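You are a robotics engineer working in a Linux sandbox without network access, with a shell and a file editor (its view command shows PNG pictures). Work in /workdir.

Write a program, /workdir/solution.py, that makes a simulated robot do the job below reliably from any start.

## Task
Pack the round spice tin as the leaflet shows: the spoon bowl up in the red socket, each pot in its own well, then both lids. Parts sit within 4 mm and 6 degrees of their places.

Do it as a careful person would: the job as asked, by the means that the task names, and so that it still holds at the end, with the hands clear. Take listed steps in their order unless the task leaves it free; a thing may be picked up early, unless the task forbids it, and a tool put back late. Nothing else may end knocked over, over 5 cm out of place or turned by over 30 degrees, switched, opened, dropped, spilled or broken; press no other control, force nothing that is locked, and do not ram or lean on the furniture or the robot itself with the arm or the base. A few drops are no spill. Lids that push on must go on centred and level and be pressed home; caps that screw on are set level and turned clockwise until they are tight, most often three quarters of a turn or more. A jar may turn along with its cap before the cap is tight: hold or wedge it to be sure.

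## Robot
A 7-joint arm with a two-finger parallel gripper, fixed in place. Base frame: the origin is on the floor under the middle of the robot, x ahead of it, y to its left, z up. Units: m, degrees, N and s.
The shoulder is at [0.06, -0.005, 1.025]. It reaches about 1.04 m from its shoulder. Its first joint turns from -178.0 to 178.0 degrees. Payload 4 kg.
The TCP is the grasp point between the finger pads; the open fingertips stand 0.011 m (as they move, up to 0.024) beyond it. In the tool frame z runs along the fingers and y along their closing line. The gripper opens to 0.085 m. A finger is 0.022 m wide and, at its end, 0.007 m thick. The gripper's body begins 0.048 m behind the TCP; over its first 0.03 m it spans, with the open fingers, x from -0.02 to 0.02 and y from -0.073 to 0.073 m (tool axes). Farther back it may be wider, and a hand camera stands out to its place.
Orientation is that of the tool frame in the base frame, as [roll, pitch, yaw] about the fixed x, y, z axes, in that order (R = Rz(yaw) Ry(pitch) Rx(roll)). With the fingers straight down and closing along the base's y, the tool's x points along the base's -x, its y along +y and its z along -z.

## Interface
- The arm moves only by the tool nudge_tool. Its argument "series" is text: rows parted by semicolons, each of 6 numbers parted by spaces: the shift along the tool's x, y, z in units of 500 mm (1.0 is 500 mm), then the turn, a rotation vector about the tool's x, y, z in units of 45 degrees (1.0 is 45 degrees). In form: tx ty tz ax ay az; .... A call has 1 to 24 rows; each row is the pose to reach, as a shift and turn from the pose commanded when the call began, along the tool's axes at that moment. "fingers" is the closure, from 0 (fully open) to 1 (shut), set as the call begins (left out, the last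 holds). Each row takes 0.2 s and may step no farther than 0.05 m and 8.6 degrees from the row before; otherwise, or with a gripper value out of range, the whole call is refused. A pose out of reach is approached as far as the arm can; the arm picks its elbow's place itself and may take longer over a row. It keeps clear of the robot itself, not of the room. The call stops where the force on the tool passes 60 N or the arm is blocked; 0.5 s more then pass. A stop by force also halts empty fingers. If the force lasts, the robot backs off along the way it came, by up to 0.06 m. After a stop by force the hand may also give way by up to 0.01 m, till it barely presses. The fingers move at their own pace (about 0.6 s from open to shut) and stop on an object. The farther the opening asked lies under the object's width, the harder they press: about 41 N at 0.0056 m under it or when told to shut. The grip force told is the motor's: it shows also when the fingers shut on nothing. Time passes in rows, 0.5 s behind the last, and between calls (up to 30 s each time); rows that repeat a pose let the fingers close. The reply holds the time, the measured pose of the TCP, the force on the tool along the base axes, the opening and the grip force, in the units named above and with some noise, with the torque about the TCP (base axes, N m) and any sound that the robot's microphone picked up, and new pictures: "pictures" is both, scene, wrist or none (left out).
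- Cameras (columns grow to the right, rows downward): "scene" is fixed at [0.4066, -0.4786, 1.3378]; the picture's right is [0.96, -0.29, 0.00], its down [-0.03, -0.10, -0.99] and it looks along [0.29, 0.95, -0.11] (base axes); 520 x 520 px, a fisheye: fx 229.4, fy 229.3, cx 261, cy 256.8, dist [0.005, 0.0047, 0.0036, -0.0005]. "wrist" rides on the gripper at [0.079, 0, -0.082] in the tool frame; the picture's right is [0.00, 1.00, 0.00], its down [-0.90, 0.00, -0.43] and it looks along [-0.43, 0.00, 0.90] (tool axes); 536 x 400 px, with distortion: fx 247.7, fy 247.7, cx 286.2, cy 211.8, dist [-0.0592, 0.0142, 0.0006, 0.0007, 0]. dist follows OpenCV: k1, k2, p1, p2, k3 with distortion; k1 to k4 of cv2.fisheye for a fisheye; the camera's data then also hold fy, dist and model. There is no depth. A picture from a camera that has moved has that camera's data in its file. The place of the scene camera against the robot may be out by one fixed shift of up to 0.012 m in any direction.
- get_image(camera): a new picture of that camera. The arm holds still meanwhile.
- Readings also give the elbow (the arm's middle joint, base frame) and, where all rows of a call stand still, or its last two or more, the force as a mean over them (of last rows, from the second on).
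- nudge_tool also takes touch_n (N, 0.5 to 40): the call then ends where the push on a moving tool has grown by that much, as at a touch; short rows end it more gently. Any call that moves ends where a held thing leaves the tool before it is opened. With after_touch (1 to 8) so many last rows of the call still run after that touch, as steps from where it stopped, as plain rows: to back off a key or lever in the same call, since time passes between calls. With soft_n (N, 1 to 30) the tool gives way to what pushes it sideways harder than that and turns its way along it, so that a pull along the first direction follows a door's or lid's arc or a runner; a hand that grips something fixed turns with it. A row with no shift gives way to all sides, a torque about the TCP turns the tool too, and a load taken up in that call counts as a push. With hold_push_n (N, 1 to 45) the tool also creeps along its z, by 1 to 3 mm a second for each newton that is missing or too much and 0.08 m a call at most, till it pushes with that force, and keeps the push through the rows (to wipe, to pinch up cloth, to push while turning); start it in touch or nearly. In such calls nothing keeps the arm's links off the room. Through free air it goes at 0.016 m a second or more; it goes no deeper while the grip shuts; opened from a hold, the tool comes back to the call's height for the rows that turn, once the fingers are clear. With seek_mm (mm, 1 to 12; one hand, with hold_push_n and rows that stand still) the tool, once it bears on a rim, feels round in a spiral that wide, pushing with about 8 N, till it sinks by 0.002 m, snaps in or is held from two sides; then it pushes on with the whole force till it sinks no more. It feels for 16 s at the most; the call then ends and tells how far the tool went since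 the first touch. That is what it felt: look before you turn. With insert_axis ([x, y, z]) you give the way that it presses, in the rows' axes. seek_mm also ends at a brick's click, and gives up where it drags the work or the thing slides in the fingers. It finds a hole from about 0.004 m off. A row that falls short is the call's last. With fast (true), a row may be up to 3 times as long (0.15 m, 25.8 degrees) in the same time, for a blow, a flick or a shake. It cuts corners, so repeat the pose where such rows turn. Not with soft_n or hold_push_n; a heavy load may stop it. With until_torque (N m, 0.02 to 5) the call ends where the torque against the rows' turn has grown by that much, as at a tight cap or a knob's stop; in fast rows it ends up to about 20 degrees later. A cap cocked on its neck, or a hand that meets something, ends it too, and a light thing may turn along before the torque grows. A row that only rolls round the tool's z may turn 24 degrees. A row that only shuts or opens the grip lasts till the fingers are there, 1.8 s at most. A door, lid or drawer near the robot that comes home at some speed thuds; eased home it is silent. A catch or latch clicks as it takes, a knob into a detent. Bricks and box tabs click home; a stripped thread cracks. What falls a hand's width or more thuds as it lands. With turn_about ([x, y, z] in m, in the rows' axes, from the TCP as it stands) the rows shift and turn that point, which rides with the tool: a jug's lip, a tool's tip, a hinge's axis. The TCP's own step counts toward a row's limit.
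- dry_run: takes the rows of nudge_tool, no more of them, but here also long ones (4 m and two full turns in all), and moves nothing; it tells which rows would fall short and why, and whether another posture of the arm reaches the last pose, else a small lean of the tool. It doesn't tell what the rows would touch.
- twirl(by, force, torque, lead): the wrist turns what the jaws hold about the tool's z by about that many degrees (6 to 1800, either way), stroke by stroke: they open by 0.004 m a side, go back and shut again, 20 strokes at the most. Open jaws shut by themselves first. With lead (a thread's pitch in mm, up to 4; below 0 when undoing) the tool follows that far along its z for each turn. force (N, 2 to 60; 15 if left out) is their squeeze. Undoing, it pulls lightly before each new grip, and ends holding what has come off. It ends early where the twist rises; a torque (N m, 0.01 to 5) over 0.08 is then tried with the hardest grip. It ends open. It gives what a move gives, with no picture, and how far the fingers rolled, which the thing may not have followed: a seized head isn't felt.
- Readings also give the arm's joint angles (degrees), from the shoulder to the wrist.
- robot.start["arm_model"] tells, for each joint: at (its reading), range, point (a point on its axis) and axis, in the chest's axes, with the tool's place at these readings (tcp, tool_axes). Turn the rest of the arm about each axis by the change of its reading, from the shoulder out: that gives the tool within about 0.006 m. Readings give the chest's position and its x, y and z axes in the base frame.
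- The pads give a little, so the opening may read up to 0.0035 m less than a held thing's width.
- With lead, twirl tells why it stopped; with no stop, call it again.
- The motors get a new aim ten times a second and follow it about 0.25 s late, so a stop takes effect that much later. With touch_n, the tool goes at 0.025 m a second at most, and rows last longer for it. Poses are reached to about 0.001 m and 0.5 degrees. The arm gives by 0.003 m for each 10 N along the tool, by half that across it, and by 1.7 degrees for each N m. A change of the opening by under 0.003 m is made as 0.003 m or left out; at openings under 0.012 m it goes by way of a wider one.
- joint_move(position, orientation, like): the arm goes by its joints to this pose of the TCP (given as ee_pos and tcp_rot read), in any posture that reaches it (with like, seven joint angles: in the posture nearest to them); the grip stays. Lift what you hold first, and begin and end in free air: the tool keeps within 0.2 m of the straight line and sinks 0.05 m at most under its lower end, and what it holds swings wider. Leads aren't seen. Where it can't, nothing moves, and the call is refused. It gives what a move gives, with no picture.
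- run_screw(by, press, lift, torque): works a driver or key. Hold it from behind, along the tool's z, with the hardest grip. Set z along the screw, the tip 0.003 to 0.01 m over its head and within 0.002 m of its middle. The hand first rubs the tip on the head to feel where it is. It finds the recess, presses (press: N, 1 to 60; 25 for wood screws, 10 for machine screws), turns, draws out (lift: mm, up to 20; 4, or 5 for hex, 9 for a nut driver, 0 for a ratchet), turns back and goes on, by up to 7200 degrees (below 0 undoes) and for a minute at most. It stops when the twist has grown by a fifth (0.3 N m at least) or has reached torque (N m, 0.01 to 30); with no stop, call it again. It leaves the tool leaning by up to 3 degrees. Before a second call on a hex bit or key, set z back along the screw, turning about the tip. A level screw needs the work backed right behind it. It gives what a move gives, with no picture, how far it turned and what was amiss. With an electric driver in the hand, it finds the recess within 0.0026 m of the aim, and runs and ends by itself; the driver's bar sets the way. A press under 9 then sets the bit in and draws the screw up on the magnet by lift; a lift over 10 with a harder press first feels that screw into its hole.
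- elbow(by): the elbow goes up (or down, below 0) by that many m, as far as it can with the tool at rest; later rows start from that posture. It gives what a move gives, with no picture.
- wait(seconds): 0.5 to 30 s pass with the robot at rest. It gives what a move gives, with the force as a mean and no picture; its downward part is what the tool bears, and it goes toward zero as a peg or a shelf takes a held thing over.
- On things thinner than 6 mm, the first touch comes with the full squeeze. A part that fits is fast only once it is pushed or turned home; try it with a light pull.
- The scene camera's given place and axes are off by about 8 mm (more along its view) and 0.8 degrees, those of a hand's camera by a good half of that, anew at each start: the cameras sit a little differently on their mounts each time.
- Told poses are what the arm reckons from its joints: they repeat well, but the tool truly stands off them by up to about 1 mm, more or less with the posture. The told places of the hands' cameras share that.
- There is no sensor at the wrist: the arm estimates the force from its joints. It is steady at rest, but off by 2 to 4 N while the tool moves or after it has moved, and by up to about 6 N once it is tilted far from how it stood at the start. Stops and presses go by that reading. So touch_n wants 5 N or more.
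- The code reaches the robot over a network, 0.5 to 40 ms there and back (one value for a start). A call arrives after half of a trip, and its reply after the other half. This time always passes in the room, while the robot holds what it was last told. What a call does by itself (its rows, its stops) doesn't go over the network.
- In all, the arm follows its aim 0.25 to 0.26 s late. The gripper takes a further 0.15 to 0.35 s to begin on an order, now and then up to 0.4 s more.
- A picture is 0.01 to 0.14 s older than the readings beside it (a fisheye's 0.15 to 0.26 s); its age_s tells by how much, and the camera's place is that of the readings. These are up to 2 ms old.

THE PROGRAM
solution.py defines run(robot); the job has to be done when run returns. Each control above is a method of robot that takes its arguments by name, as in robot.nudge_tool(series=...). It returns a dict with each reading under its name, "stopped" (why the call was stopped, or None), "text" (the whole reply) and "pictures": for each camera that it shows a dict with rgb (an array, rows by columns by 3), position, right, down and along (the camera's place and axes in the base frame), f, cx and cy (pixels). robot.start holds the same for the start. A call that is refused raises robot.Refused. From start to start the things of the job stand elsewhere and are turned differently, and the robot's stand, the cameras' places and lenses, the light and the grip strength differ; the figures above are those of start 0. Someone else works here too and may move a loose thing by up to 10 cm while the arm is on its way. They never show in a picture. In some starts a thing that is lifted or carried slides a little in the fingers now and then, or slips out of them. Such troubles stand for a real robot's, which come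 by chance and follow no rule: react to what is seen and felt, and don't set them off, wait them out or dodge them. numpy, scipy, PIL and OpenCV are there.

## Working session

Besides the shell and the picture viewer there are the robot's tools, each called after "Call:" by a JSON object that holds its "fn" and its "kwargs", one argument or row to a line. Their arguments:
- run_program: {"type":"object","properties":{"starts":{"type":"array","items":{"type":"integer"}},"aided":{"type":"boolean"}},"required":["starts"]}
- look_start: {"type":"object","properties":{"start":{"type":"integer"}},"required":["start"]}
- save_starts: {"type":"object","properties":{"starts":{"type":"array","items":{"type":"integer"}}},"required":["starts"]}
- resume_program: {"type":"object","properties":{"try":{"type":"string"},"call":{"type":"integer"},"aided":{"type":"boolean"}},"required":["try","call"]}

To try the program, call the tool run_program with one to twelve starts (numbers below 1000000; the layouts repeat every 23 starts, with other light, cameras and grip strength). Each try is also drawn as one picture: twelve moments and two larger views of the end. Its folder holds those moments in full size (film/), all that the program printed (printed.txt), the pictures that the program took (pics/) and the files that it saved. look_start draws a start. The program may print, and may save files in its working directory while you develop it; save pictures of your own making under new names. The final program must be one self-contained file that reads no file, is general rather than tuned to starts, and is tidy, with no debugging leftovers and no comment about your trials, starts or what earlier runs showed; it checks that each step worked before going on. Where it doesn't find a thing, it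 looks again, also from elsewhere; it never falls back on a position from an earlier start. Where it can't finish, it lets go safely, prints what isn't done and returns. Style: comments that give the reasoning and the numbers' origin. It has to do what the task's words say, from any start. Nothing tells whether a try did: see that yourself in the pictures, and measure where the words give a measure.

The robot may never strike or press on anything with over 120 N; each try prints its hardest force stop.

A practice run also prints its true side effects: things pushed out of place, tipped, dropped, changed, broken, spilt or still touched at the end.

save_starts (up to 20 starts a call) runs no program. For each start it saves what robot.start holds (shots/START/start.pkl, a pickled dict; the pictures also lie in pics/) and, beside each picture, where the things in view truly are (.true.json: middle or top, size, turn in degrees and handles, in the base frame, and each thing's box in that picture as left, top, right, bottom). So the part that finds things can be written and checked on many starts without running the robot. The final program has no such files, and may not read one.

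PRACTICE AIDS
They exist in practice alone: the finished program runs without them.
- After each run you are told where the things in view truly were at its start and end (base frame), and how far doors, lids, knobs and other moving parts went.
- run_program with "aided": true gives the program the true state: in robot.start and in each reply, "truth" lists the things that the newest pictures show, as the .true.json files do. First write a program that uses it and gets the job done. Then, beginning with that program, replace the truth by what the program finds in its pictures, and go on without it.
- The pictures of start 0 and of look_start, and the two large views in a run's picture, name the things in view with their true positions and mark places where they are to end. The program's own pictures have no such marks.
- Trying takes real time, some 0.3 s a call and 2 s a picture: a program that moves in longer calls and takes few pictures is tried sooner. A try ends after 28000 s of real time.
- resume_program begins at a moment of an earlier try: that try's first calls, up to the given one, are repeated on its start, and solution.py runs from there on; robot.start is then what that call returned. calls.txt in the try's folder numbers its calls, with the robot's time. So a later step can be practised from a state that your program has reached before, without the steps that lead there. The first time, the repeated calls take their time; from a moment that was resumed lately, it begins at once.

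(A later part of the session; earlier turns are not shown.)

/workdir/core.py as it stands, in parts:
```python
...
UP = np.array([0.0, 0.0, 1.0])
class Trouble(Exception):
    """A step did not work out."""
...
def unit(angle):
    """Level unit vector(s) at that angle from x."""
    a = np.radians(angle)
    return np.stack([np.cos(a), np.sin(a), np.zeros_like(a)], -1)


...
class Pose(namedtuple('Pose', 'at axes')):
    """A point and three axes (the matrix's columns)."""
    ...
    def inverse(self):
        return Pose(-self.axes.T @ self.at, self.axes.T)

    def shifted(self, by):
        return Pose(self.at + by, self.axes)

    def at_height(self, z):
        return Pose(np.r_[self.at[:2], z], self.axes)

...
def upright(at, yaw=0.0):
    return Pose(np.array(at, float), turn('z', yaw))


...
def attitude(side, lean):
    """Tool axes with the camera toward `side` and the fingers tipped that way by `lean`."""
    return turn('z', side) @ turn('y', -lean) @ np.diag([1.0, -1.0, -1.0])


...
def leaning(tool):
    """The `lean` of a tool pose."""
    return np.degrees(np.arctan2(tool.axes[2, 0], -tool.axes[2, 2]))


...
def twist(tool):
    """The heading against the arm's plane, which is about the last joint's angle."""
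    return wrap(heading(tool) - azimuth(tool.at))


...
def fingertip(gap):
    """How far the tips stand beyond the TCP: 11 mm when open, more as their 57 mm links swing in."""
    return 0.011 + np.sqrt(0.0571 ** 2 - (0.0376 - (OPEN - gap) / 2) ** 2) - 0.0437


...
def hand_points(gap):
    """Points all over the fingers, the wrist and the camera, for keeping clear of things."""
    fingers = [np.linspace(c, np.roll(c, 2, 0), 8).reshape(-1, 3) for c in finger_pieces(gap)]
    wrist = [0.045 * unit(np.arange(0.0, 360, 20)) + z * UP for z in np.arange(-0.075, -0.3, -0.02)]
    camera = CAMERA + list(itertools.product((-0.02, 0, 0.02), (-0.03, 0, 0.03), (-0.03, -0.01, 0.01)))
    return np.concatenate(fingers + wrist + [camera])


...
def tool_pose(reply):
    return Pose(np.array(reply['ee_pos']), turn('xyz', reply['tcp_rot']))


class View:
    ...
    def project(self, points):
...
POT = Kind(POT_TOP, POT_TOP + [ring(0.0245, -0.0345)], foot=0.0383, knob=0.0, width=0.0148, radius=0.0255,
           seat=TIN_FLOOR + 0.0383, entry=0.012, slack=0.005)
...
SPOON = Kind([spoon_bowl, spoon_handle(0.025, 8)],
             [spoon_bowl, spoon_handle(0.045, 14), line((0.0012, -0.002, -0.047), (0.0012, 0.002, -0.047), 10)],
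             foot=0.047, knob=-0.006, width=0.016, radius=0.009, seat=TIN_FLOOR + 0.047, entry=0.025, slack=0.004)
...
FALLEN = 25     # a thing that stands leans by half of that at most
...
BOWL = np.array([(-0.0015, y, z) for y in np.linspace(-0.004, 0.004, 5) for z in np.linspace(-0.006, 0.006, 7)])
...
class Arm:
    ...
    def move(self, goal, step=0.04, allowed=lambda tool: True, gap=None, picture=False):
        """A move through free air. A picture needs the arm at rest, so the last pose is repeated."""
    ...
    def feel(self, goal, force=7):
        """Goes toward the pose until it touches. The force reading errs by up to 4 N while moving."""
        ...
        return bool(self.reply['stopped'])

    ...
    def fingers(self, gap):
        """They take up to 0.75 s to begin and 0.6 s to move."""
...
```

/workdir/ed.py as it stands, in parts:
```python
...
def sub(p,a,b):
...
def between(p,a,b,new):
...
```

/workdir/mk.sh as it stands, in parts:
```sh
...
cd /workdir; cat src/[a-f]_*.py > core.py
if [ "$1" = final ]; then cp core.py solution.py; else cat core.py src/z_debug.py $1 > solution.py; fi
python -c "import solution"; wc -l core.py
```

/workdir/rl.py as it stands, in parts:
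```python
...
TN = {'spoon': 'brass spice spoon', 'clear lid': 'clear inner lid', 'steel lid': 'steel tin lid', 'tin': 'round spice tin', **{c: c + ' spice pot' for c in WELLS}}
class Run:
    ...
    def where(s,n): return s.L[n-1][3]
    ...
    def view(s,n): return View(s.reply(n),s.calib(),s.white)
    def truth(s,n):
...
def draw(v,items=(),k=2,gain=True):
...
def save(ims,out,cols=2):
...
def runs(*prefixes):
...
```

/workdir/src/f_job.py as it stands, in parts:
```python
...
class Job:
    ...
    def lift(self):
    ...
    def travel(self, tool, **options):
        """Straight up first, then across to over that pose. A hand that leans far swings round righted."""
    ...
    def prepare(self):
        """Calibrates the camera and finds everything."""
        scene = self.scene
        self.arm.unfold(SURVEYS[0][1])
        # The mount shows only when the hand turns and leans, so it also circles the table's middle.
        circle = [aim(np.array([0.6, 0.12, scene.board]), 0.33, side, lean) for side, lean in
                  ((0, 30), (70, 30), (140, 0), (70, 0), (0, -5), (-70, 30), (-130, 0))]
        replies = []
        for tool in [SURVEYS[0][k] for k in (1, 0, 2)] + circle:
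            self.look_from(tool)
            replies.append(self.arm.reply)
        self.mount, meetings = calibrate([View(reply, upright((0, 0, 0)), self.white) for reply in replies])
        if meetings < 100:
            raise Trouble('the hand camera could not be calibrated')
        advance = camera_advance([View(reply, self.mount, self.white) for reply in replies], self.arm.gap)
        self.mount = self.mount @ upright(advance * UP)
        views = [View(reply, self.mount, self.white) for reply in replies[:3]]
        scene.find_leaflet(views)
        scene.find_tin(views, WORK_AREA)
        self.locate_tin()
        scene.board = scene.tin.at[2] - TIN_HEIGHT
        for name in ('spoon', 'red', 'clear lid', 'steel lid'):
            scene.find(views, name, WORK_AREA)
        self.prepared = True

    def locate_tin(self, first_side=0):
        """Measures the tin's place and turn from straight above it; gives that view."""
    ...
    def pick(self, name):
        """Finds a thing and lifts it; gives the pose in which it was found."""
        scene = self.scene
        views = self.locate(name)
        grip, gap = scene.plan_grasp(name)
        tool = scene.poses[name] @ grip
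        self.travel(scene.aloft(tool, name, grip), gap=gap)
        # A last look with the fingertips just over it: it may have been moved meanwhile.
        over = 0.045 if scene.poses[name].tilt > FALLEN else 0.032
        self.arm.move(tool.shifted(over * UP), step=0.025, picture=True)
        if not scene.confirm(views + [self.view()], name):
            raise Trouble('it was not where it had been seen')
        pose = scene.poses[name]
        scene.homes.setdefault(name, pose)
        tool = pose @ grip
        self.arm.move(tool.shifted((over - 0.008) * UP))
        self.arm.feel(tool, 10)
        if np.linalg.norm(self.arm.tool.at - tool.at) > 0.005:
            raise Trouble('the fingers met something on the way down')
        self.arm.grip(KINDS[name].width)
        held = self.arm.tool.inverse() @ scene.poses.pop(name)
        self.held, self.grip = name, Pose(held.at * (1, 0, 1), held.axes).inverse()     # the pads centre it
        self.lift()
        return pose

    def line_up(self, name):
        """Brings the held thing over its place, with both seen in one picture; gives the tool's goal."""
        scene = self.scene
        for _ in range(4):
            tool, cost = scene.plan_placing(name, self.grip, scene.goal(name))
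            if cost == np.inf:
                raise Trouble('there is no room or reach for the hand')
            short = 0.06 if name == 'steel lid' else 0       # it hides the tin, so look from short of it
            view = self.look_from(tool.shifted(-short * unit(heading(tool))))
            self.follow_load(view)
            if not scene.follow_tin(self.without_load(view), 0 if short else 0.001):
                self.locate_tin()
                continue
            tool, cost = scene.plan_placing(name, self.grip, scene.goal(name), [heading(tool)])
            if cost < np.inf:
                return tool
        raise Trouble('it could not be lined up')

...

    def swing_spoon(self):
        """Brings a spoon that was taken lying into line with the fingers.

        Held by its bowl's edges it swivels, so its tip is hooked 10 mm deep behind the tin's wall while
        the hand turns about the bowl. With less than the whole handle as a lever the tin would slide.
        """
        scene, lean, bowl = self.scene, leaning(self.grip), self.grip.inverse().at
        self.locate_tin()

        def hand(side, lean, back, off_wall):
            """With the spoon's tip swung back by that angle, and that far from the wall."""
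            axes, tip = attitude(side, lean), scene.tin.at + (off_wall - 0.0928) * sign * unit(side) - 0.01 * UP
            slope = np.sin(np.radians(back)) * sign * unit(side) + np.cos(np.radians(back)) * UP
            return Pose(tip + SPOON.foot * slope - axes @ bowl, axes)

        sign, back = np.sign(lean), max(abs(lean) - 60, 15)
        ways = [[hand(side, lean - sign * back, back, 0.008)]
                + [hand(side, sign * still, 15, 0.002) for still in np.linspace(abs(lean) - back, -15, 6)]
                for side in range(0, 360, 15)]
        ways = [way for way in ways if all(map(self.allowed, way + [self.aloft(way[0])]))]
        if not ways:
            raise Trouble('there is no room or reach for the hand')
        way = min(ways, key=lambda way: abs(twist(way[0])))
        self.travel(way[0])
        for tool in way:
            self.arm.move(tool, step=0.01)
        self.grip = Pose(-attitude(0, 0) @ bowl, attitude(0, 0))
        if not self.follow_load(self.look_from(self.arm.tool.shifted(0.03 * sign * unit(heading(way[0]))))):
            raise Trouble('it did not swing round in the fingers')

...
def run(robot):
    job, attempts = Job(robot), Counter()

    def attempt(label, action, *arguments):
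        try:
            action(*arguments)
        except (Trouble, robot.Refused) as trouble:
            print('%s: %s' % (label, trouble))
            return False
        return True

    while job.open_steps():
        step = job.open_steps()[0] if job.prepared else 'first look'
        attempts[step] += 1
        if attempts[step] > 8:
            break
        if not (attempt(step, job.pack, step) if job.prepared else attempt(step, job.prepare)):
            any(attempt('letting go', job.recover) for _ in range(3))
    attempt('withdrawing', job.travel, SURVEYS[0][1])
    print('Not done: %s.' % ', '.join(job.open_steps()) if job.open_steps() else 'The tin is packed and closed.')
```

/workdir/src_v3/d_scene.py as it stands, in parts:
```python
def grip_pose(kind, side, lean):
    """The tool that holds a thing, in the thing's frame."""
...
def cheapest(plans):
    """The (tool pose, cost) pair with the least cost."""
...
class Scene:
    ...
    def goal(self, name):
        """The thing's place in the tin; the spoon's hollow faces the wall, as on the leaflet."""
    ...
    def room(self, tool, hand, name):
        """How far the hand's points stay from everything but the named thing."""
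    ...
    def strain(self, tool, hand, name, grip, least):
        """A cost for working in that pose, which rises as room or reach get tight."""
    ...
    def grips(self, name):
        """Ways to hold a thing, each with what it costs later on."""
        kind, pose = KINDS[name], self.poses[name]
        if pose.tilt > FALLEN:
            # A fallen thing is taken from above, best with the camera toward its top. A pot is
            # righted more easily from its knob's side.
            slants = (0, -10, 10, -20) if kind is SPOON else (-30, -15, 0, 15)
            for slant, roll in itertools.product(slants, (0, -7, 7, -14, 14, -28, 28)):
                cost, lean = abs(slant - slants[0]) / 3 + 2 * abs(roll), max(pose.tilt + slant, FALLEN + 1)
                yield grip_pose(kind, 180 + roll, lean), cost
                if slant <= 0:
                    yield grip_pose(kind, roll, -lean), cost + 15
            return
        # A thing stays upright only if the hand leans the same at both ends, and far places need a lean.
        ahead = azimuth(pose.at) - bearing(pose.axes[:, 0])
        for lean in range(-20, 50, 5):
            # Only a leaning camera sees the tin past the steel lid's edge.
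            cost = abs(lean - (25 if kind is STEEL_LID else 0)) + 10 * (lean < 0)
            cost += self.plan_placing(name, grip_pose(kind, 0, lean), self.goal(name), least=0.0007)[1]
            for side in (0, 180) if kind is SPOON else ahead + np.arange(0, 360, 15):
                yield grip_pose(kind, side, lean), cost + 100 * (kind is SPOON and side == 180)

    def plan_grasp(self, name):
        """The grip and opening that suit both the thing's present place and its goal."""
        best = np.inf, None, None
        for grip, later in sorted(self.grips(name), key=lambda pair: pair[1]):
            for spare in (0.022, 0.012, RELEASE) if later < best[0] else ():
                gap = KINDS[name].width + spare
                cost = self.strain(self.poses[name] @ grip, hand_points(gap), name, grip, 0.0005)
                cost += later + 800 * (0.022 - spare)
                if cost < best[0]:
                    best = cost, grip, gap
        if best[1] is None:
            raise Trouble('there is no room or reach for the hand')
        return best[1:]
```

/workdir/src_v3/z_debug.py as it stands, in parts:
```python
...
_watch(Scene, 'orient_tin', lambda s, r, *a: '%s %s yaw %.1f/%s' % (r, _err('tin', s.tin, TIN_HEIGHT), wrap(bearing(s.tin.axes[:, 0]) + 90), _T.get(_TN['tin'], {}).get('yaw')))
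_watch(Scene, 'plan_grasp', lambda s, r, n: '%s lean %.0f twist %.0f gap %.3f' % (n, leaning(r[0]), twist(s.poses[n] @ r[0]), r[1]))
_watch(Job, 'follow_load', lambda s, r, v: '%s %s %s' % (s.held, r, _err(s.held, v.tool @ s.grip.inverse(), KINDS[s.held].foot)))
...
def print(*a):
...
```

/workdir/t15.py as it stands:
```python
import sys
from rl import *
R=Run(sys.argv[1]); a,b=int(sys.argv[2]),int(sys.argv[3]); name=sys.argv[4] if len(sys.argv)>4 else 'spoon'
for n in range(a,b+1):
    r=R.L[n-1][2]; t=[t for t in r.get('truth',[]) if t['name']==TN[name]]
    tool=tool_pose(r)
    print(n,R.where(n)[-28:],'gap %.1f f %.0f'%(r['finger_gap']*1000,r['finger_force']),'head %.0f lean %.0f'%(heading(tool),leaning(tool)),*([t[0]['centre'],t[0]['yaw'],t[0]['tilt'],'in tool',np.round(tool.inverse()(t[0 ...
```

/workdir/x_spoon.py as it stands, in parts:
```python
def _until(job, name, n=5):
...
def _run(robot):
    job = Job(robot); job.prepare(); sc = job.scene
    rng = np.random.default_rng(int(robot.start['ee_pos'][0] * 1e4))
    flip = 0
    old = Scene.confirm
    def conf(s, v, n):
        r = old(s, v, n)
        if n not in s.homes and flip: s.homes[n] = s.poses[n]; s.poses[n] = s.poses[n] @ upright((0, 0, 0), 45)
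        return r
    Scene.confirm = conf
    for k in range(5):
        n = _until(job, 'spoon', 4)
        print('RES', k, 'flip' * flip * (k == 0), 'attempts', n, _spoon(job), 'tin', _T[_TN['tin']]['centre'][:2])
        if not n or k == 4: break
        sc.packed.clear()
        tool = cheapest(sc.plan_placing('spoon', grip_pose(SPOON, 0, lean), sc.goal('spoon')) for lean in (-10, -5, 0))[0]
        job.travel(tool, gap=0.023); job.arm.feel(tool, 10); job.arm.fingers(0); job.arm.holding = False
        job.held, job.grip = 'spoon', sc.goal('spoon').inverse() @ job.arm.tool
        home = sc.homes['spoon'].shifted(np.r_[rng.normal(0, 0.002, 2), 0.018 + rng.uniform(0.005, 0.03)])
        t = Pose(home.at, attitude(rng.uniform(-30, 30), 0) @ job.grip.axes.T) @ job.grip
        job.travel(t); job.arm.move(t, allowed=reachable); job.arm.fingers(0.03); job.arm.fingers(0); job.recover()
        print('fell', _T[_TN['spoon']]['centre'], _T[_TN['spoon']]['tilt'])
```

```bash
cd /workdir && python t15.py 021_start4 52 70; sed -n '/^6[5-9] /,/^72 /p' runs/021_start4/full.txt | cut -c1-170 | head -20;  python t15.py 021_start4 86 104; python t15.py 021_start13 92 102
```

```text
52 _until>pick>move gap 37.6 f 0 head 207 lean -0 [0.685, -0.135, 0.806] -71.0 120 in tool [-21.6  -1.2  55.4]
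53 _until>pick>move gap 37.6 f 0 head 207 lean -0 [0.685, -0.135, 0.806] -71.0 120 in tool [-21.4  -0.6  46.7]
54 _until>pick>feel gap 37.6 f 0 head 207 lean -0 [0.685, -0.135, 0.806] -71.0 120 in tool [-21.9  -0.5  10. ]
55 _until>pick>grip>fingers gap 4.9 f 24 head 207 lean -0 [0.684, -0.135, 0.807] -152.0 119 in tool [-20.6   0.6   9. ]
56 _until>pick>lift>move gap 4.9 f 23 head 207 lean -0 [0.684, -0.135, 0.954] -152.0 119 in tool [-21.1   0.5   9.8]
57 on>locate_tin>look_down>move gap 4.9 f 23 head 3 lean -0 [0.54, 0.015, 0.992] 4.0 119 in tool [-20.1  -0.1   9.6]
58 _until>swing_spoon>move gap 4.9 f 24 head 30 lean 0 [0.6, -0.015, 0.953] 29.0 119 in tool [-20.9  -0.5   9.6]
59 _until>swing_spoon>move gap 4.9 f 23 head 30 lean 60 [0.614, -0.006, 0.937] -149.0 59 in tool [-20.6  -0.6   9.2]
60 _until>swing_spoon>move gap 4.9 f 24 head 30 lean 60 [0.616, -0.005, 0.88] -149.0 59 in tool [-20.6  -0.2  10.1]
61 _until>swing_spoon>move gap 4.9 f 23 head 30 lean 60 [0.585, -0.024, 0.902] -149.0 57 in tool [-20.3   0.2   9.8]
62 _until>swing_spoon>move gap 4.9 f 23 head 30 lean 45 [0.586, -0.024, 0.907] -150.0 73 in tool [-20.5  -0.5  10.2]
63 _until>swing_spoon>move gap 4.9 f 23 head 30 lean 30 [0.584, -0.024, 0.911] -144.0 87 in tool [-20.6   0.1  10. ]
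64 _until>swing_spoon>move gap 4.9 f 24 head 30 lean 15 [0.585, -0.024, 0.915] 28.0 103 in tool [-20.6   0.1  10.5]
65 _until>swing_spoon>move gap 4.9 f 23 head 30 lean 0 [0.587, -0.023, 0.919] 28.0 117 in tool [-20.6   0.3   9.7]
66 _until>swing_spoon>move gap 4.9 f 24 head 30 lean -15 [0.589, -0.021, 0.923] 29.0 132 in tool [-21.2   0.2  10.8]
67 _until>swing_spoon>lift>move gap 4.9 f 24 head 30 lean -15 [0.589, -0.02, 0.956] 29.0 132 in tool [-20.9  -0.6  10. ]
68 _until>swing_spoon>move gap 4.9 f 23 head 30 lean -15 [0.615, -0.006, 0.957] 29.0 132 in tool [-20.9   0.4   9.6]
69 _until>recover>put_down>move gap 4.9 f 24 head 0 lean -0 [0.702, -0.129, 0.954] -1.0 118 in tool [-20.5  -0.5   9.7]
70 _until>recover>put_down>feel gap 4.9 f 23 head -0 lean -0 [0.701, -0.129, 0.827] -1.0 117 in tool [-20.6  -0.2  10.4]
65 _until>swing_spoon>move t182.2 [0.6047, -0.0125, 0.9288] gap4.9 F[0.2, 0.2, 1.9]   
66 _until>swing_spoon>move t183.3 [0.6091, -0.0093, 0.928] gap4.9 F[0.8, -0.3, -1.1]   
67 _until>swing_spoon>lift>move t184.5 [0.6091, -0.0092, 0.9602] gap4.9 F[0.9, 0.5, 0.5]   
68 _until>swing_spoon>move t185.6 [0.6345, 0.0056, 0.9609] gap4.9 F[-0.5, 0.3, 0.2]   PIC
      fit follow_load 0.02 [ 0.3 -0.   6.6] [-3.9 14.3 -0. ]
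   follow_load spoon False [  6.    3.8 -30.9] tilt 15/132
PRINT spoon it did not swing round in the fingers
69 _until>recover>put_down>move t187.5 [0.7225, -0.1295, 0.9637] gap4.9 F[0.8, -0.2, 0.6]   
70 _until>recover>put_down>feel t193.5 [0.7216, -0.1293, 0.8373] gap4.9 F[0.1, 0.5, 1.7] stopped in row 18: the force on the tool changed by as much as was asked; the com
71 _until>recover>put_down>let_go>fingers t195.7 [0.7216, -0.1293, 0.8373] gap30.0 F[0.5, 0.4, 1.3]   
72 _until>recover>put_down>let_go>lift>move t197.4 [0.7216, -0.1302, 0.9208] gap30.0 F[0.6, 0.6, -0.2]   
86 _until>swing_spoon>move gap 16.0 f 26 head -0 lean 38 [0.585, 0.02, 0.925] -93.0 18 in tool [-20.3   0.3  31.8]
87 _until>swing_spoon>move gap 16.0 f 26 head -0 lean 38 [0.585, 0.019, 0.892] -93.0 18 in tool [-19.9   0.3  31.8]
88 _until>swing_spoon>move gap 16.0 f 26 head -0 lean 38 [0.58, 0.02, 0.891] -93.0 18 in tool [-19.9  -0.   32.3]
89 _until>swing_spoon>move gap 15.6 f 26 head -0 lean 28 [0.579, 0.019, 0.892] -94.0 17 in tool [-16.7   1.1  34.1]
90 _until>swing_spoon>move gap 15.6 f 26 head -0 lean 17 [0.579, 0.019, 0.892] -94.0 18 in tool [-14.3   0.9  36.4]
91 _until>swing_spoon>move gap 15.6 f 26 head 0 lean 6 [0.579, 0.018, 0.891] -94.0 19 in tool [-11.5   1.4  36.9]
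92 _until>swing_spoon>move gap 15.2 f 26 head 0 lean -4 [0.579, 0.018, 0.892] -94.0 19 in tool [-8.4  2.7 38. ]
93 _until>swing_spoon>move gap 15.2 f 26 head -0 lean -15 [0.58, 0.017, 0.892] -96.0 20 in tool [-4.2  1.9 37.3]
94 _until>swing_spoon>lift>move gap 15.2 f 26 head 0 lean -15 [0.58, 0.017, 0.924] -97.0 19 in tool [-4.3  2.7 38. ]
95 _until>swing_spoon>move gap 15.2 f 25 head 0 lean -15 [0.61, 0.016, 0.925] -97.0 19 in tool [-3.6  2.5 37.9]
96 _until>place>line_up>move gap 15.2 f 26 head -0 lean 1 [0.584, 0.021, 0.929] -99.0 1 in tool [-4.2  2.3 37.4]
97 _until>place>move gap 15.2 f 26 head -0 lean 2 [0.584, 0.02, 0.929] -99.0 1 in tool [-4.   2.3 37.6]
98 _until>place>feel gap 15.2 f 26 head -0 lean 2 [0.585, 0.02, 0.856] -99.0 1 in tool [-3.4  2.4 38. ]
99 _until>place>move gap 15.2 f 26 head -0 lean 2 [0.585, 0.02, 0.857] -99.0 1 in tool [-3.4  2.4 37.5]
100 _until>place>move gap 15.2 f 26 head -0 lean -0 [0.584, 0.02, 0.855] -99.0 3 in tool [-3.7  2.3 37.4]
101 _until>place>feel gap 15.2 f 26 head -1 lean 0 [0.584, 0.02, 0.827] -99.0 2 in tool [-3.8  2.6 37.9]
102 _until>place>let_go>fingers gap 23.6 f 0 head -1 lean 1 [0.583, 0.02, 0.822] -110.0 0 in tool [-5.   3.  42.9]
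103 until>place>let_go>lift>move gap 23.6 f 0 head -1 lean 1 [0.583, 0.02, 0.822] -110.0 0 in tool [-5.6  8.7 99.9]
104 on>locate_tin>look_down>move gap 85.1 f 0 head 3 lean 13 [0.583, 0.02, 0.822] -110.0 0 in tool [-49.5  -3.9 116.1]
92 _until>pick>locate>move gap 85.2 f 0 head 229 lean -25 [0.52, 0.029, 0.791] 94.0 88 in tool [ 15.6 -12.  138.9]
93 _until>pick>locate>move gap 85.2 f 0 head 44 lean -25 [0.52, 0.029, 0.791] 94.0 88 in tool [ 80.3  31.3 108.6]
94 _until>pick>locate>move gap 85.2 f 0 head 139 lean -25 [0.52, 0.029, 0.791] 94.0 88 in tool [ 17.2  13.4 138.2]
95 _until>pick>move gap 28.0 f 0 head 3 lean -0 [0.52, 0.029, 0.791] 94.0 88 in tool [ 12.6   0.3 172.5]
96 _until>pick>move gap 28.0 f 0 head 4 lean -0 [0.52, 0.029, 0.791] 94.0 88 in tool [13.  -0.  68.6]
97 _until>pick>move gap 28.0 f 0 head 4 lean 0 [0.52, 0.029, 0.791] 94.0 88 in tool [11.9 -0.1 60. ]
98 _until>pick>feel gap 28.0 f 0 head 4 lean 0 [0.52, 0.029, 0.791] 94.0 88 in tool [12.4 -0.5 23. ]
99 _until>pick>grip>fingers gap 16.0 f 24 head 4 lean 0 [0.52, 0.029, 0.791] 94.0 88 in tool [12.3 -0.6 23.3]
100 _until>pick>lift>move gap 16.0 f 24 head 4 lean 0 [0.52, 0.03, 0.94] 94.0 88 in tool [12.7 -0.8 24.2]
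101 on>locate_tin>look_down>move gap 16.0 f 24 head 24 lean 0 [0.482, 0.186, 0.978] 115.0 88 in tool [12.3 -1.3 23.3]
102 _until>swing_spoon>move gap 0.0 f 19 head 96 lean 0 [0.553, 0.284, 0.802] -125.0 106 in tool [ 12.9  42.7 171. ]
```

```bash
cd /workdir && cat > /tmp/e.py <<'E'
from ed import *
between('d_scene.py','''            # A fallen thing is taken from above''','''            return
''','''            # A fallen thing is taken from above, best with the camera toward its top. A pot is righted
            # more easily from its knob's side. A spoon that rests on its head may be rolled any way.
            slants = (-30, -15, 0, 15) if kind is POT else (0, -10, 10, -20) if pose.tilt < 100 else ()
            for slant in slants:
                cost, lean = abs(slant - slants[0]) / 3, max(pose.tilt + slant, FALLEN + 1)
                yield grip_pose(kind, 180, lean), cost
                if slant <= 0:
                    yield grip_pose(kind, 0, -lean), cost + 15
''')
sub('d_scene.py','''        """The grip and opening that suit both the thing's present place and its goal."""''','''        """The grip and opening that suit both the thing's present place and its goal, if there are any."""''')
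sub('d_scene.py','''        if best[1] is None:
            raise Trouble('there is no room or reach for the hand')
''','')
sub('f_job.py','''        tool = scene.poses[name] @ grip
        self.travel(scene.aloft''','''        if grip is None:
            if name == 'spoon' and scene.poses[name].tilt > FALLEN:
                self.drag_spoon()
            raise Trouble('there was no room or reach for the hand')
        tool = scene.poses[name] @ grip
        self.travel(scene.aloft''')
sub('f_job.py','''    def swing_spoon(self):''','''    def drag_spoon(self):
        """Draws a fallen spoon 5 cm toward the most room, pressing on its bowl with the shut fingers."""
        scene, spoon, hand = self.scene, self.scene.poses['spoon'], hand_points(0)
        way = max(0.05 * unit(np.arange(0.0, 360, 15)),
                  key=lambda way: sum(scene.room(spoon.shifted(part * way), BOWL, 'spoon') for part in (0.3, 1)))
        tools = [Pose(spoon.at, attitude(side, lean)) @ upright(-fingertip(0) * UP)
                 for lean in (0, 15, -15) for side in range(0, 360, 20)]
        tool, cost = cheapest((tool, sum(scene.strain(end, hand, 'spoon', spoon.inverse() @ tool, 0.001)
                                         for end in (tool, tool.shifted(way))) + abs(leaning(tool))) for tool in tools)
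        if cost < np.inf:
            self.travel(tool, gap=0)
            self.arm.move(tool.shifted(0.03 * UP), step=0.025)
            self.arm.feel(tool.at_height(scene.board))
            scene.poses['spoon'] = spoon.shifted(way)
            self.arm.move(self.arm.tool.shifted(way), step=0.01)
            self.lift()

    def swing_spoon(self):''')
sub('f_job.py','''        self.locate_tin()

        def hand(''','''        if self.arm.gap < SPOON.width / 2:
            raise Trouble('it is not held by its edges')
        self.locate_tin()

        def hand(''')
sub('z_debug.py',"""leaning(r[0]), twist(s.poses[n] @ r[0]), r[1]))""","""leaning(r[0]), twist(s.poses[n] @ r[0]), r[1]) if r[0] else 'None')""")
sub('f_job.py','attempts[step] > 8','attempts[step] > 10')
s=open('x_spoon.py').read()
s=s.replace("n = _until(job, 'spoon', 4)","n = _until(job, 'spoon', 6)").replace("range(5):","range(4):").replace("k == 4","k == 3")
s=s.replace("        job.travel(t); job.arm.move(t, allowed=reachable); job.arm.fingers(0.03)","        try: job.travel(t); job.arm.move(t, allowed=reachable)\n        except Trouble as e: print('own', e)\n        job.arm.fingers(0.03)")
open('x_spoon.py','w').write(s)
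E
PYTHONPATH=. python /tmp/e.py && ./mk.sh x_spoon.py
```

```text
1353 core.py
```

Call:
{"fn": "run_program", "kwargs": {
  "starts": [9,13,17,4],
  "aided": true
}}

```text
start 9: the program ran to its end; ended at 421 s after 132 calls; force stops 0; side effects: none; picture: runs/022_start9/film.png
truly, at the start (base frame, m): round spice tin middle [0.568, 0.174, 0.832], turned -90.0 degrees; white spice pot middle [0.642, 0.329, 0.816], turned -90.0 degrees; yellow spice pot middle [0.518, 0.022, 0.816], turned -90.0 degrees; red spice pot middle [0.474, 0.432, 0.816], turned -170.0 degrees; green spice pot middle [0.471, 0.324, 0.816], turned -81.0 degrees; brown spice pot middle [0.638, 0.406, 0.816], turned -90.0 degrees; black spice pot middle [0.724, 0.069, 0.807], turned -159.0 degrees; orange spice pot middle [0.568, 0.401, 0.816], turned -90.0 degrees; clear inner lid middle [0.568, 0.554, 0.798], turned -90.0 degrees; steel tin lid middle [0.552, -0.219, 0.807], turned -92.0 degrees; long blue board middle [0.568, 0.194, 0.784], turned -90.0 degrees; spoon rest middle [0.618, 0.022, 0.8], turned -90.0 degrees
truly, at the end (base frame, m): round spice tin middle [0.568, 0.174, 0.832], turned -90.0 degrees; yellow spice pot middle [0.518, 0.022, 0.816], turned -90.0 degrees; red spice pot middle [0.474, 0.432, 0.816], turned -170.0 degrees; green spice pot middle [0.471, 0.324, 0.816], turned -81.0 degrees; brown spice pot middle [0.638, 0.406, 0.816], turned -90.0 degrees; black spice pot middle [0.724, 0.069, 0.807], turned -159.0 degrees; orange spice pot middle [0.568, 0.401, 0.816], turned -90.0 degrees; brass spice spoon middle [0.592, 0.008, 0.791], turned -136.0 degrees; clear inner lid middle [0.568, 0.554, 0.798], turned -90.0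 degrees; steel tin lid middle [0.552, -0.219, 0.807], turned -92.0 degrees; spoon rest middle [0.624, 0.021, 0.8], turned -87.0 degrees; long blue board middle [0.568, 0.194, 0.784], turned -90.0 degrees; teaspoon middle [0.795, -0.01, 0.787], turned -8.0 degrees; foil sachet middle [0.809, 0.11, 0.784], turned -99.0 degrees; sponge middle [0.78, -0.16, 0.796]; tear strip middle [0.849, 0.103, 0.784], turned -99.0 degrees
[29] RES 0  attempts 1 x 0.9 y 0.9 tilt 0 yaw -1 tin [0.568, 0.174]
[39] fell [0.583, 0.022, 0.805] 119
[54] spoon there was no room or reach for the hand
[71] spoon there was no room or reach for the hand
[87] spoon the fingers closed to 0.0 mm, not on its 16 mm
[101] spoon the fingers closed to 0.0 mm, not on its 16 mm
[115] spoon the fingers closed to 0.0 mm, not on its 16 mm
[129] spoon the fingers closed to 0.0 mm, not on its 16 mm
[132] RES 1  attempts 0 x -101.7 y 167.2 tilt 90 yaw -46 tin [0.568, 0.174]

start 13: the program ran to its end; ended at 514 s after 141 calls; force stops 0; side effects: none; picture: runs/022_start13/film.png
truly, at the start (base frame, m): round spice tin middle [0.568, 0.224, 0.832], turned -90.0 degrees; white spice pot middle [0.642, 0.379, 0.816], turned -90.0 degrees; yellow spice pot middle [0.673, 0.087, 0.816], turned 7.0 degrees; red spice pot middle [0.471, 0.454, 0.816], turned 60.0 degrees; green spice pot middle [0.47, 0.365, 0.816], turned -176.0 degrees; brown spice pot middle [0.638, 0.456, 0.816], turned -90.0 degrees; black spice pot middle [0.568, 0.374, 0.816], turned -90.0 degrees; orange spice pot middle [0.568, 0.451, 0.816], turned -90.0 degrees; brass spice spoon middle [0.618, 0.071, 0.822], turned -90.0 degrees; clear inner lid middle [0.568, 0.604, 0.798], turned -90.0 degrees;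 steel tin lid middle [0.529, -0.095, 0.807], turned 129.0 degrees
truly, at the end (base frame, m): round spice tin middle [0.568, 0.224, 0.832], turned -90.0 degrees; white spice pot middle [0.642, 0.379, 0.816], turned -90.0 degrees; yellow spice pot middle [0.673, 0.087, 0.816], turned 7.0 degrees; red spice pot middle [0.471, 0.454, 0.816], turned 60.0 degrees; green spice pot middle [0.47, 0.365, 0.816], turned -176.0 degrees; brown spice pot middle [0.638, 0.456, 0.816], turned -90.0 degrees; black spice pot middle [0.568, 0.374, 0.816], turned -90.0 degrees; orange spice pot middle [0.568, 0.451, 0.816], turned -90.0 degrees; brass spice spoon middle [0.569, 0.164, 0.799], turned -32.0 degrees; clear inner lid middle [0.568, 0.604, 0.798], turned -90.0 degrees; steel tin lid middle [0.529, -0.095, 0.807], turned 129.0 degrees; spice leaflet middle [0.78, 0.44, 0.913], turned -90.0 degrees; long blue board middle [0.568, 0.244, 0.784], turned -90.0 degrees
[29] RES 0  attempts 1 x 0.2 y -1.0 tilt 0 yaw -1 tin [0.568, 0.224]
[39] fell [0.637, 0.035, 0.791] 88
[78] RES 1  attempts 1 x 1.0 y -1.0 tilt 0 yaw 4 tin [0.568, 0.224]
[88] fell [0.556, 0.068, 0.791] 88
[111] spoon it slipped out of the fingers
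[121] spoon there is no way there
[126] spoon there is no way there
[131] spoon there is no way there
[136] spoon there is no way there
[141] spoon there is no way there
[141] RES 2  attempts 0 x -78.7 y 58.6 tilt 80 yaw 58 tin [0.568, 0.224]

start 17: the program ran to its end; ended at 654 s after 226 calls; force stops 0; side effects: none; picture: runs/022_start17/film.png
truly, at the start (base frame, m): round spice tin middle [0.618, 0.024, 0.832], turned -90.0 degrees; white spice pot middle [0.692, 0.179, 0.816], turned -90.0 degrees; yellow spice pot middle [0.521, -0.133, 0.816], turned 140.0 degrees; red spice pot middle [0.548, 0.256, 0.816], turned -90.0 degrees; green spice pot middle [0.544, 0.179, 0.816], turned -90.0 degrees; brown spice pot middle [0.688, 0.256, 0.816], turned -90.0 degrees; black spice pot middle [0.618, 0.174, 0.816], turned -90.0 degrees; orange spice pot middle [0.618, 0.251, 0.816], turned -90.0 degrees; brass spice spoon middle [0.668, -0.129, 0.822], turned -90.0 degrees; clear inner lid middle [0.606, 0.432, 0.798], turned -177.0 degrees; steel tin lid middle [0.591, -0.299, 0.807], turned 178.0 degrees; long blue board middle [0.618, 0.044, 0.784], turned -90.0 degrees; spoon rest middle [0.668, -0.128, 0.8], turned -90.0 degrees
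truly, at the end (base frame, m): round spice tin middle [0.615, 0.025, 0.832], turned -90.0 degrees; white spice pot middle [0.692, 0.179, 0.816], turned -90.0 degrees; yellow spice pot middle [0.521, -0.133, 0.816], turned 140.0 degrees; red spice pot middle [0.548, 0.256, 0.816], turned -90.0 degrees; green spice pot middle [0.544, 0.179, 0.816], turned -90.0 degrees; brown spice pot middle [0.688, 0.256, 0.816], turned -90.0 degrees; black spice pot middle [0.618, 0.174, 0.816], turned -90.0 degrees; orange spice pot middle [0.618, 0.251, 0.816], turned -90.0 degrees; brass spice spoon middle [0.537, 0.027, 0.822], turned -89.0 degrees; clear inner lid middle [0.606, 0.432, 0.798], turned -177.0 degrees; steel tin lid middle [0.591, -0.299, 0.807], turned 178.0 degrees; long blue board middle [0.618, 0.044, 0.784], turned -90.0 degrees; spoon rest middle [0.668, -0.128, 0.8], turned -90.0 degrees; spice leaflet middle [0.83, 0.24, 0.913], turned -90.0 degrees; teaspoon middle [0.845, -0.16, 0.787], turned -8.0 degrees
truly, parts that move: kettle switch turns from 0 (shut) to 14 (open) degrees: -0 at the start, -0 to -0 on the way, -0 at the end; dial turns from 0 (shut) to 355 (open) degrees: 0 at the start, 0 to 0 on the way, 0 at the end
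[29] RES 0  attempts 1 x 0.5 y -0.7 tilt 0 yaw -0 tin [0.618, 0.024]
[39] fell [0.661, -0.165, 0.791] 88
[78] RES 1  attempts 1 x 1.0 y -0.5 tilt 0 yaw -0 tin [0.617, 0.024]
[88] fell [0.672, -0.169, 0.791] 88
[127] RES 2  attempts 1 x 0.7 y -0.2 tilt 0 yaw -0 tin [0.616, 0.025]
[137] fell [0.596, -0.109, 0.791] 88
[153] spoon there was no room or reach for the hand
[170] spoon there was no room or reach for the hand
[187] spoon there was no room or reach for the hand
[226] RES 3  attempts 4 x -0.1 y -2.1 tilt 3 yaw 1 tin [0.615, 0.025]

start 4: the program ran to its end; ended at 409 s after 133 calls; force stops 0; side effects: none; picture: runs/022_start4/film.png
truly, at the start (base frame, m): round spice tin middle [0.668, 0.024, 0.832], turned -90.0 degrees; white spice pot middle [0.742, 0.179, 0.816], turned -90.0 degrees; yellow spice pot middle [0.568, -0.119, 0.816], turned 16.0 degrees; red spice pot middle [0.598, 0.256, 0.816], turned -90.0 degrees; green spice pot middle [0.594, 0.179, 0.816], turned -90.0 degrees; brown spice pot middle [0.738, 0.256, 0.816], turned -90.0 degrees; black spice pot middle [0.668, 0.174, 0.816], turned -90.0 degrees; orange spice pot middle [0.668, 0.251, 0.816], turned -90.0 degrees; brass spice spoon middle [0.718, -0.129, 0.822], turned -90.0 degrees; clear inner lid middle [0.668, 0.404, 0.798], turned -90.0 degrees; steel tin lid middle [0.644, -0.339, 0.807], turned -71.0 degrees; spoon rest middle [0.718, -0.128, 0.8], turned -90.0 degrees; long blue board middle [0.668, 0.044, 0.784], turned -90.0 degrees
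truly, at the end (base frame, m): round spice tin middle [0.668, 0.024, 0.832], turned -90.0 degrees; yellow spice pot middle [0.568, -0.119, 0.816], turned 16.0 degrees; red spice pot middle [0.598, 0.256, 0.816], turned -90.0 degrees; green spice pot middle [0.594, 0.179, 0.816], turned -90.0 degrees; brown spice pot middle [0.738, 0.256, 0.816], turned -90.0 degrees; orange spice pot middle [0.668, 0.251, 0.816], turned -90.0 degrees; brass spice spoon middle [0.677, -0.126, 0.791], turned -33.0 degrees; clear inner lid middle [0.668, 0.404, 0.798], turned -90.0 degrees; steel tin lid middle [0.644, -0.339, 0.807], turned -71.0 degrees; spoon rest middle [0.719, -0.129, 0.8], turned -93.0 degrees; long blue board middle [0.668, 0.044, 0.784], turned -90.0 degrees; teaspoon middle [0.895, -0.16, 0.787], turned -8.0 degrees; foil sachet middle [0.909, -0.041, 0.784], turned -99.0 degrees; sponge middle [0.88, -0.31, 0.796]; sugar bowl lid middle [1.055, -0.105, 0.856], turned -70.0 degrees; dial middle [1.03, -0.285, 0.828], turned to 0.0 degrees (shut 0.0, open 355.0)
truly, parts that move: dial turns from 0 (shut) to 355 (open) degrees: 0 at the start, 0 to 0 on the way, 0 at the end
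[29] RES 0  attempts 1 x -0.7 y 1.1 tilt 3 yaw -0 tin [0.668, 0.024]
[39] fell [0.678, -0.129, 0.791] 90
[55] spoon the fingers closed to 0.0 mm, not on its 16 mm
[70] spoon the fingers closed to 0.0 mm, not on its 16 mm
[85] spoon the fingers closed to 0.0 mm, not on its 16 mm
[100] spoon the fingers closed to 0.0 mm, not on its 16 mm
[115] spoon the fingers closed to 0.0 mm, not on its 16 mm
[130] spoon the fingers closed to 0.0 mm, not on its 16 mm
[133] RES 1  attempts 0 x -88.0 y 150.2 tilt 90 yaw 57 tin [0.668, 0.024]
```

```bash
cd /workdir && sed -n '/^50 /,/^57 /p' runs/022_start4/full.txt | cut -c1-170; python t15.py 022_start4 52 56; sed -n '/^50 /,/^57 /p' runs/022_start17/full.txt | cut -c1-170;  python t15.py 022_start13 106 111; sed -n '/^112 /,/^122 /p' runs/022_start13/full.txt | cut -c1-170
```

```text
50 _until>pick>move t150.8 [0.6608, -0.1405, 0.952] gap38.4 F[0.8, 1.4, 1.0]   
51 _until>pick>move t153.4 [0.6642, -0.1497, 0.9623] gap38.4 F[0.6, 1.0, 1.1]   
52 _until>pick>move t155.3 [0.6637, -0.1496, 0.8561] gap38.4 F[0.0, 1.1, 1.2]   PIC
      fit confirm 0.59 [ 0.3  0.  -0. ] [-0.4  1.2  0. ]
   confirm spoon True [-0.3 -0.3  0.2] tilt 92/90
53 _until>pick>move t156.3 [0.6643, -0.1496, 0.8475] gap38.4 F[-0.7, -0.1, 1.8]   
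54 _until>pick>feel t159.5 [0.6644, -0.1493, 0.8118] gap38.4 F[-1.4, 0.2, 4.1]   
55 _until>pick>grip>fingers t161.6 [0.666, -0.1494, 0.8176] gap0.0 F[0.0, -0.4, 10.3]   
PRINT spoon the fingers closed to 0.0 mm, not on its 16 mm
56 _until>recover>fingers t164.2 [0.6664, -0.15, 0.818] gap22.8 F[0.6, 0.7, 0.2]   
57 _until>recover>lift>move t166.1 [0.6655, -0.1494, 0.9136] gap22.8 F[0.5, 0.5, 0.0]   
52 _until>pick>move gap 38.4 f 0 head 236 lean -0 [0.678, -0.129, 0.791] -34.0 90 in tool [-25.   -0.9  65.1]
53 _until>pick>move gap 38.4 f 0 head 236 lean 1 [0.678, -0.129, 0.791] -34.0 90 in tool [-25.9  -0.3  56. ]
54 _until>pick>feel gap 38.4 f 0 head 236 lean 1 [0.678, -0.129, 0.791] -34.0 90 in tool [-24.8   0.1  20.3]
55 _until>pick>grip>fingers gap 0.0 f 16 head 236 lean 1 [0.679, -0.129, 0.791] -33.0 90 in tool [-24.5   0.8  26.3]
56 _until>recover>fingers gap 22.8 f 0 head 236 lean 1 [0.681, -0.13, 0.791] -33.0 90 in tool [-25.1  -0.8  26.7]
50 _until>pick>move t151.6 [0.6331, -0.1615, 0.9466] gap37.6 F[-0.6, -1.1, 0.2]   
51 _until>pick>move t155.1 [0.6358, -0.1728, 0.9634] gap37.6 F[-0.2, 0.8, -1.1]   
52 _until>pick>move t157.0 [0.6373, -0.1728, 0.8587] gap37.6 F[-0.7, 0.4, 0.1]   PIC
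      fit confirm 0.56 [0.1 0.1 0.1] [-0.2 -0.1  0. ]
   confirm spoon True [-1.2 -0.4  1.6] tilt 86/88
53 _until>pick>move t158.1 [0.6361, -0.173, 0.8496] gap37.6 F[0.6, 0.8, 1.9]   
54 _until>pick>feel t161.2 [0.6365, -0.1731, 0.8142] gap37.6 F[-1.1, -0.2, 1.3]   
55 _until>pick>grip>fingers t163.1 [0.6368, -0.1728, 0.8144] gap14.8 F[-0.2, -1.0, 2.7]   
56 _until>pick>lift>move t165.4 [0.6363, -0.1729, 0.9639] gap14.8 F[0.8, -0.5, -2.3]   
57 _until>swing_spoon>locate_tin>look_down>move t170.6 [0.5098, 0.0182, 1.0018] gap14.8 F[1.5, -1.5, 1.7]   PIC
106 _until>swing_spoon>move gap 15.6 f 25 head 60 lean -0 [0.516, 0.134, 0.94] -29.0 87 in tool [-24.6  -0.1  23.4]
107 _until>swing_spoon>move gap 15.6 f 24 head 60 lean 60 [0.533, 0.161, 0.927] -21.0 27 in tool [-24.7   0.   22.8]
108 _until>swing_spoon>move gap 15.6 f 24 head 60 lean 60 [0.532, 0.162, 0.89] -21.0 27 in tool [-25.1  -0.7  22.7]
109 _until>swing_spoon>move gap 15.6 f 24 head 60 lean 60 [0.526, 0.152, 0.891] -20.0 16 in tool [-23.8  -0.8  25.7]
110 _until>swing_spoon>move gap 15.2 f 24 head 60 lean 45 [0.526, 0.153, 0.893] -18.0 17 in tool [-21.4  -1.8  30. ]
111 _until>swing_spoon>move gap 0.0 f 19 head 60 lean 31 [0.569, 0.164, 0.799] -32.0 80 in tool [-38.4  29.5 129.9]
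112 _until>recover>fingers t306.0 [0.5265, 0.1506, 0.9306] gap22.8 F[-2.5, -0.5, -0.5]   
113 _until>settle_spoon>locate_tin>look_down>move t308.2 [0.5178, 0.1994, 0.9471] gap85.2 F[-2.2, -2.0, -0.3]   PIC
      fit orient_tin 0.51 [-0.2 -0.1 -0. ] [0.  0.  0.1]
   orient_tin True [-0.1 -1.   0.2] tilt 0/0 yaw -90.1/-90.0
114 _until>settle_spoon>move t310.4 [0.4972, 0.2232, 0.9224] gap85.2 F[0.5, 0.1, 0.6]   PIC
      fit follow_tin 0.82 [0.  0.4 0.4] [0. 0. 0.]
   follow_tin True [-0.1 -1.4  0.2] tilt 0/0
   settle_spoon False x -79.2 y 58.6 tilt 80 yaw 58
115 _until>pick>locate>look_down>move t312.3 [0.4733, 0.1329, 0.9823] gap85.2 F[-2.6, -0.2, -0.2]   PIC
116 _until>pick>locate>move t316.9 [0.5133, 0.1223, 0.9466] gap85.2 F[-1.8, 0.4, -1.3]   PIC
117 _until>pick>locate>move t321.9 [0.5045, 0.1498, 0.9463] gap85.2 F[-2.0, -1.8, 0.0]   
118 _until>pick>locate>move t325.2 [0.4999, 0.1638, 0.9464] gap85.2 F[-2.3, 0.3, -1.5]   PIC
   find_fallen spoon None
   find spoon False 
119 _until>pick>locate>move t337.7 [0.5199, -0.1503, 1.1404] gap85.2 F[-2.1, 0.3, -0.3]   PIC
120 _until>pick>locate>move t340.1 [0.5195, 0.1206, 1.1385] gap85.2 F[-3.0, -0.2, 0.0]   PIC
121 _until>pick>locate>move t342.7 [0.5195, 0.4199, 1.1397] gap85.2 F[-1.9, 0.5, -0.4]   PIC
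   find_fallen spoon [318.1 670.5   9.4] tilt 38/80
   find spoon True [318.1 670.5   9.4] tilt 38/80
PRINT spoon there is no way there
122 _until>settle_spoon>locate_tin>look_down>move t375.2 [0.5172, 0.1989, 0.9477] gap85.2 F[-1.5, -1.4, 0.4]   PIC
```

```bash
cd /workdir && cat > t29.py <<'E'
from rl import *
ims=[]
for nm,a,b in (('022_start4',50,55),('022_start17',50,55)):
    R=Run(nm); n=[n for n in R.pics if a<=n<=b][-1]; v=R.view(n); c=v.project(np.array(R.truth(n)[TN['spoon']]['centre'])).astype(int)*5
    ims.append(draw(v,[],5)[max(c[1]-280,0):c[1]+280,max(c[0]-300,0):c[0]+300])
save(ims,'v/a.png',2)
E
python t29.py
```

```text
(no output)
```

View /workdir/v/a.png

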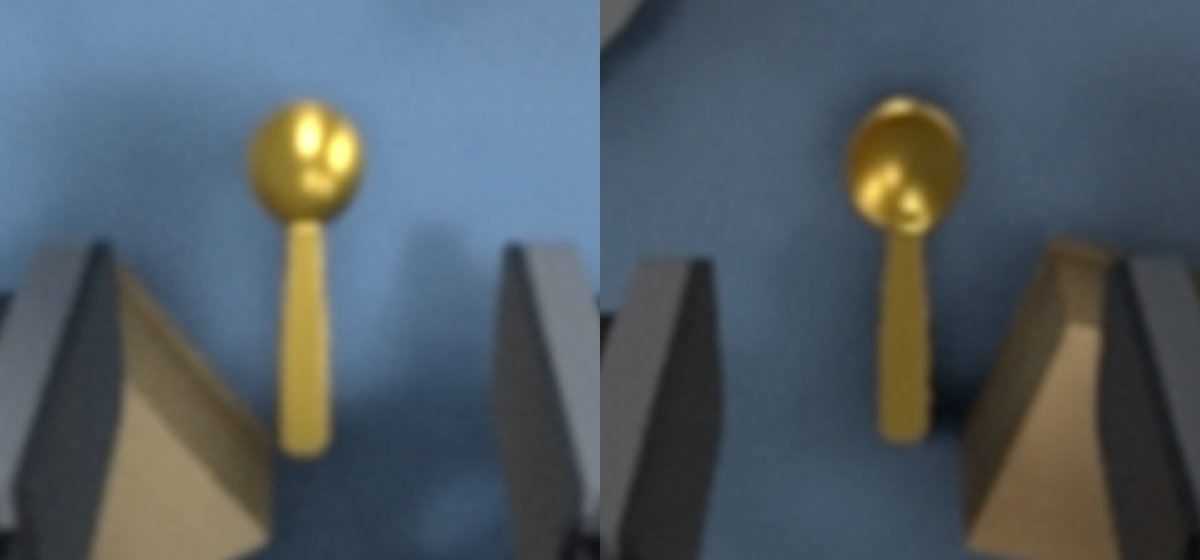

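```bash
cd /workdir && cat > t30.py <<'E'
import sys
from rl import *
for nm,R in runs(*sys.argv[1:]):
    for n in range(2,len(R.L)):
        if R.where(n).endswith('pick>grip>fingers'):
            t=R.truth(n-1)[TN['spoon']]
            if t['tilt']<60: continue
            a,b=R.L[n-2][2],R.L[n-1][2]; ta,tb=tool_pose(a),tool_pose(b)
            print(nm,n,'tilt',t['tilt'],'lean %.0f'%leaning(ta),'gap %.0f->%.1f'%(1000*a['finger_gap'],1000*b['finger_gap']),'tip before %.1f, planned end %.1f, after %.1f'%(1000*(ta.at[2]-fingertip(a['finger_gap'])-0.789),1000*(ta.at[2]-fingertip(0.016)-0.789),1000*(tb.at[2]-fingertip(b['finger_gap'])-0.789)),a['force'][2],b['force'][2],np.round(1000*ta.inverse()(t['centre'])))
E
python t30.py 021 022
```

```text
021_start13 99 tilt 88 lean 0 gap 28->16.0 tip before 1.2, planned end 0.6, after 0.9 0.3 0.9 [12. -0. 23.]
021_start4 55 tilt 120 lean -0 gap 38->4.9 tip before 4.3, planned end 2.7, after 2.6 1.7 1.4 [-22.  -0.  10.]
022_start13 55 tilt 88 lean 0 gap 24->16.0 tip before 1.5, planned end 1.2, after 1.2 0.6 0.6 [-26.   1.  23.]
022_start13 103 tilt 88 lean 0 gap 28->16.0 tip before 1.6, planned end 1.0, after 1.1 0.3 0.4 [-25.  -0.  23.]
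022_start17 55 tilt 88 lean 0 gap 38->14.8 tip before 2.5, planned end 0.9, after 1.1 1.3 2.7 [-26.   0.  23.]
022_start17 104 tilt 88 lean -0 gap 38->14.8 tip before 2.1, planned end 0.5, after 0.4 1.2 2.5 [-26.   0.  23.]
022_start17 203 tilt 88 lean 10 gap 38->14.8 tip before 1.9, planned end 0.3, after 1.5 0.1 3.8 [-24.  -0.  19.]
022_start4 55 tilt 90 lean 1 gap 38->0.0 tip before 0.2, planned end -1.5, after 4.4 4.1 10.3 [-25.   0.  20.]
022_start4 70 tilt 90 lean 1 gap 38->0.0 tip before 0.2, planned end -1.5, after 4.3 4.1 10.4 [-26.  -0.  20.]
022_start4 85 tilt 90 lean 1 gap 38->0.0 tip before 0.0, planned end -1.6, after 4.4 2.0 10.2 [-25.  -0.  20.]
022_start4 100 tilt 90 lean -1 gap 39->0.0 tip before 0.2, planned end -1.6, after 4.2 3.5 11.3 [-25.  -1.  21.]
022_start4 115 tilt 90 lean 1 gap 38->0.0 tip before 0.4, planned end -1.3, after 4.4 3.3 10.0 [-25.   0.  21.]
022_start4 130 tilt 90 lean 0 gap 38->0.0 tip before -0.1, planned end -1.7, after 4.3 2.6 11.0 [-24.   0.  21.]
022_start9 87 tilt 90 lean 10 gap 38->0.0 tip before 1.9, planned end 0.2, after 6.0 4.6 11.9 [-25.  -1.  19.]
022_start9 101 tilt 90 lean 10 gap 39->0.0 tip before 2.0, planned end 0.2, after 5.6 2.7 10.6 [-25.  -1.  18.]
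022_start9 115 tilt 90 lean 10 gap 38->0.0 tip before 2.1, planned end 0.5, after 5.9 4.9 13.1 [-26.  -1.  18.]
022_start9 129 tilt 90 lean 10 gap 38->0.0 tip before 2.0, planned end 0.3, after 6.0 3.6 13.7 [-26.  -1.  18.]
```

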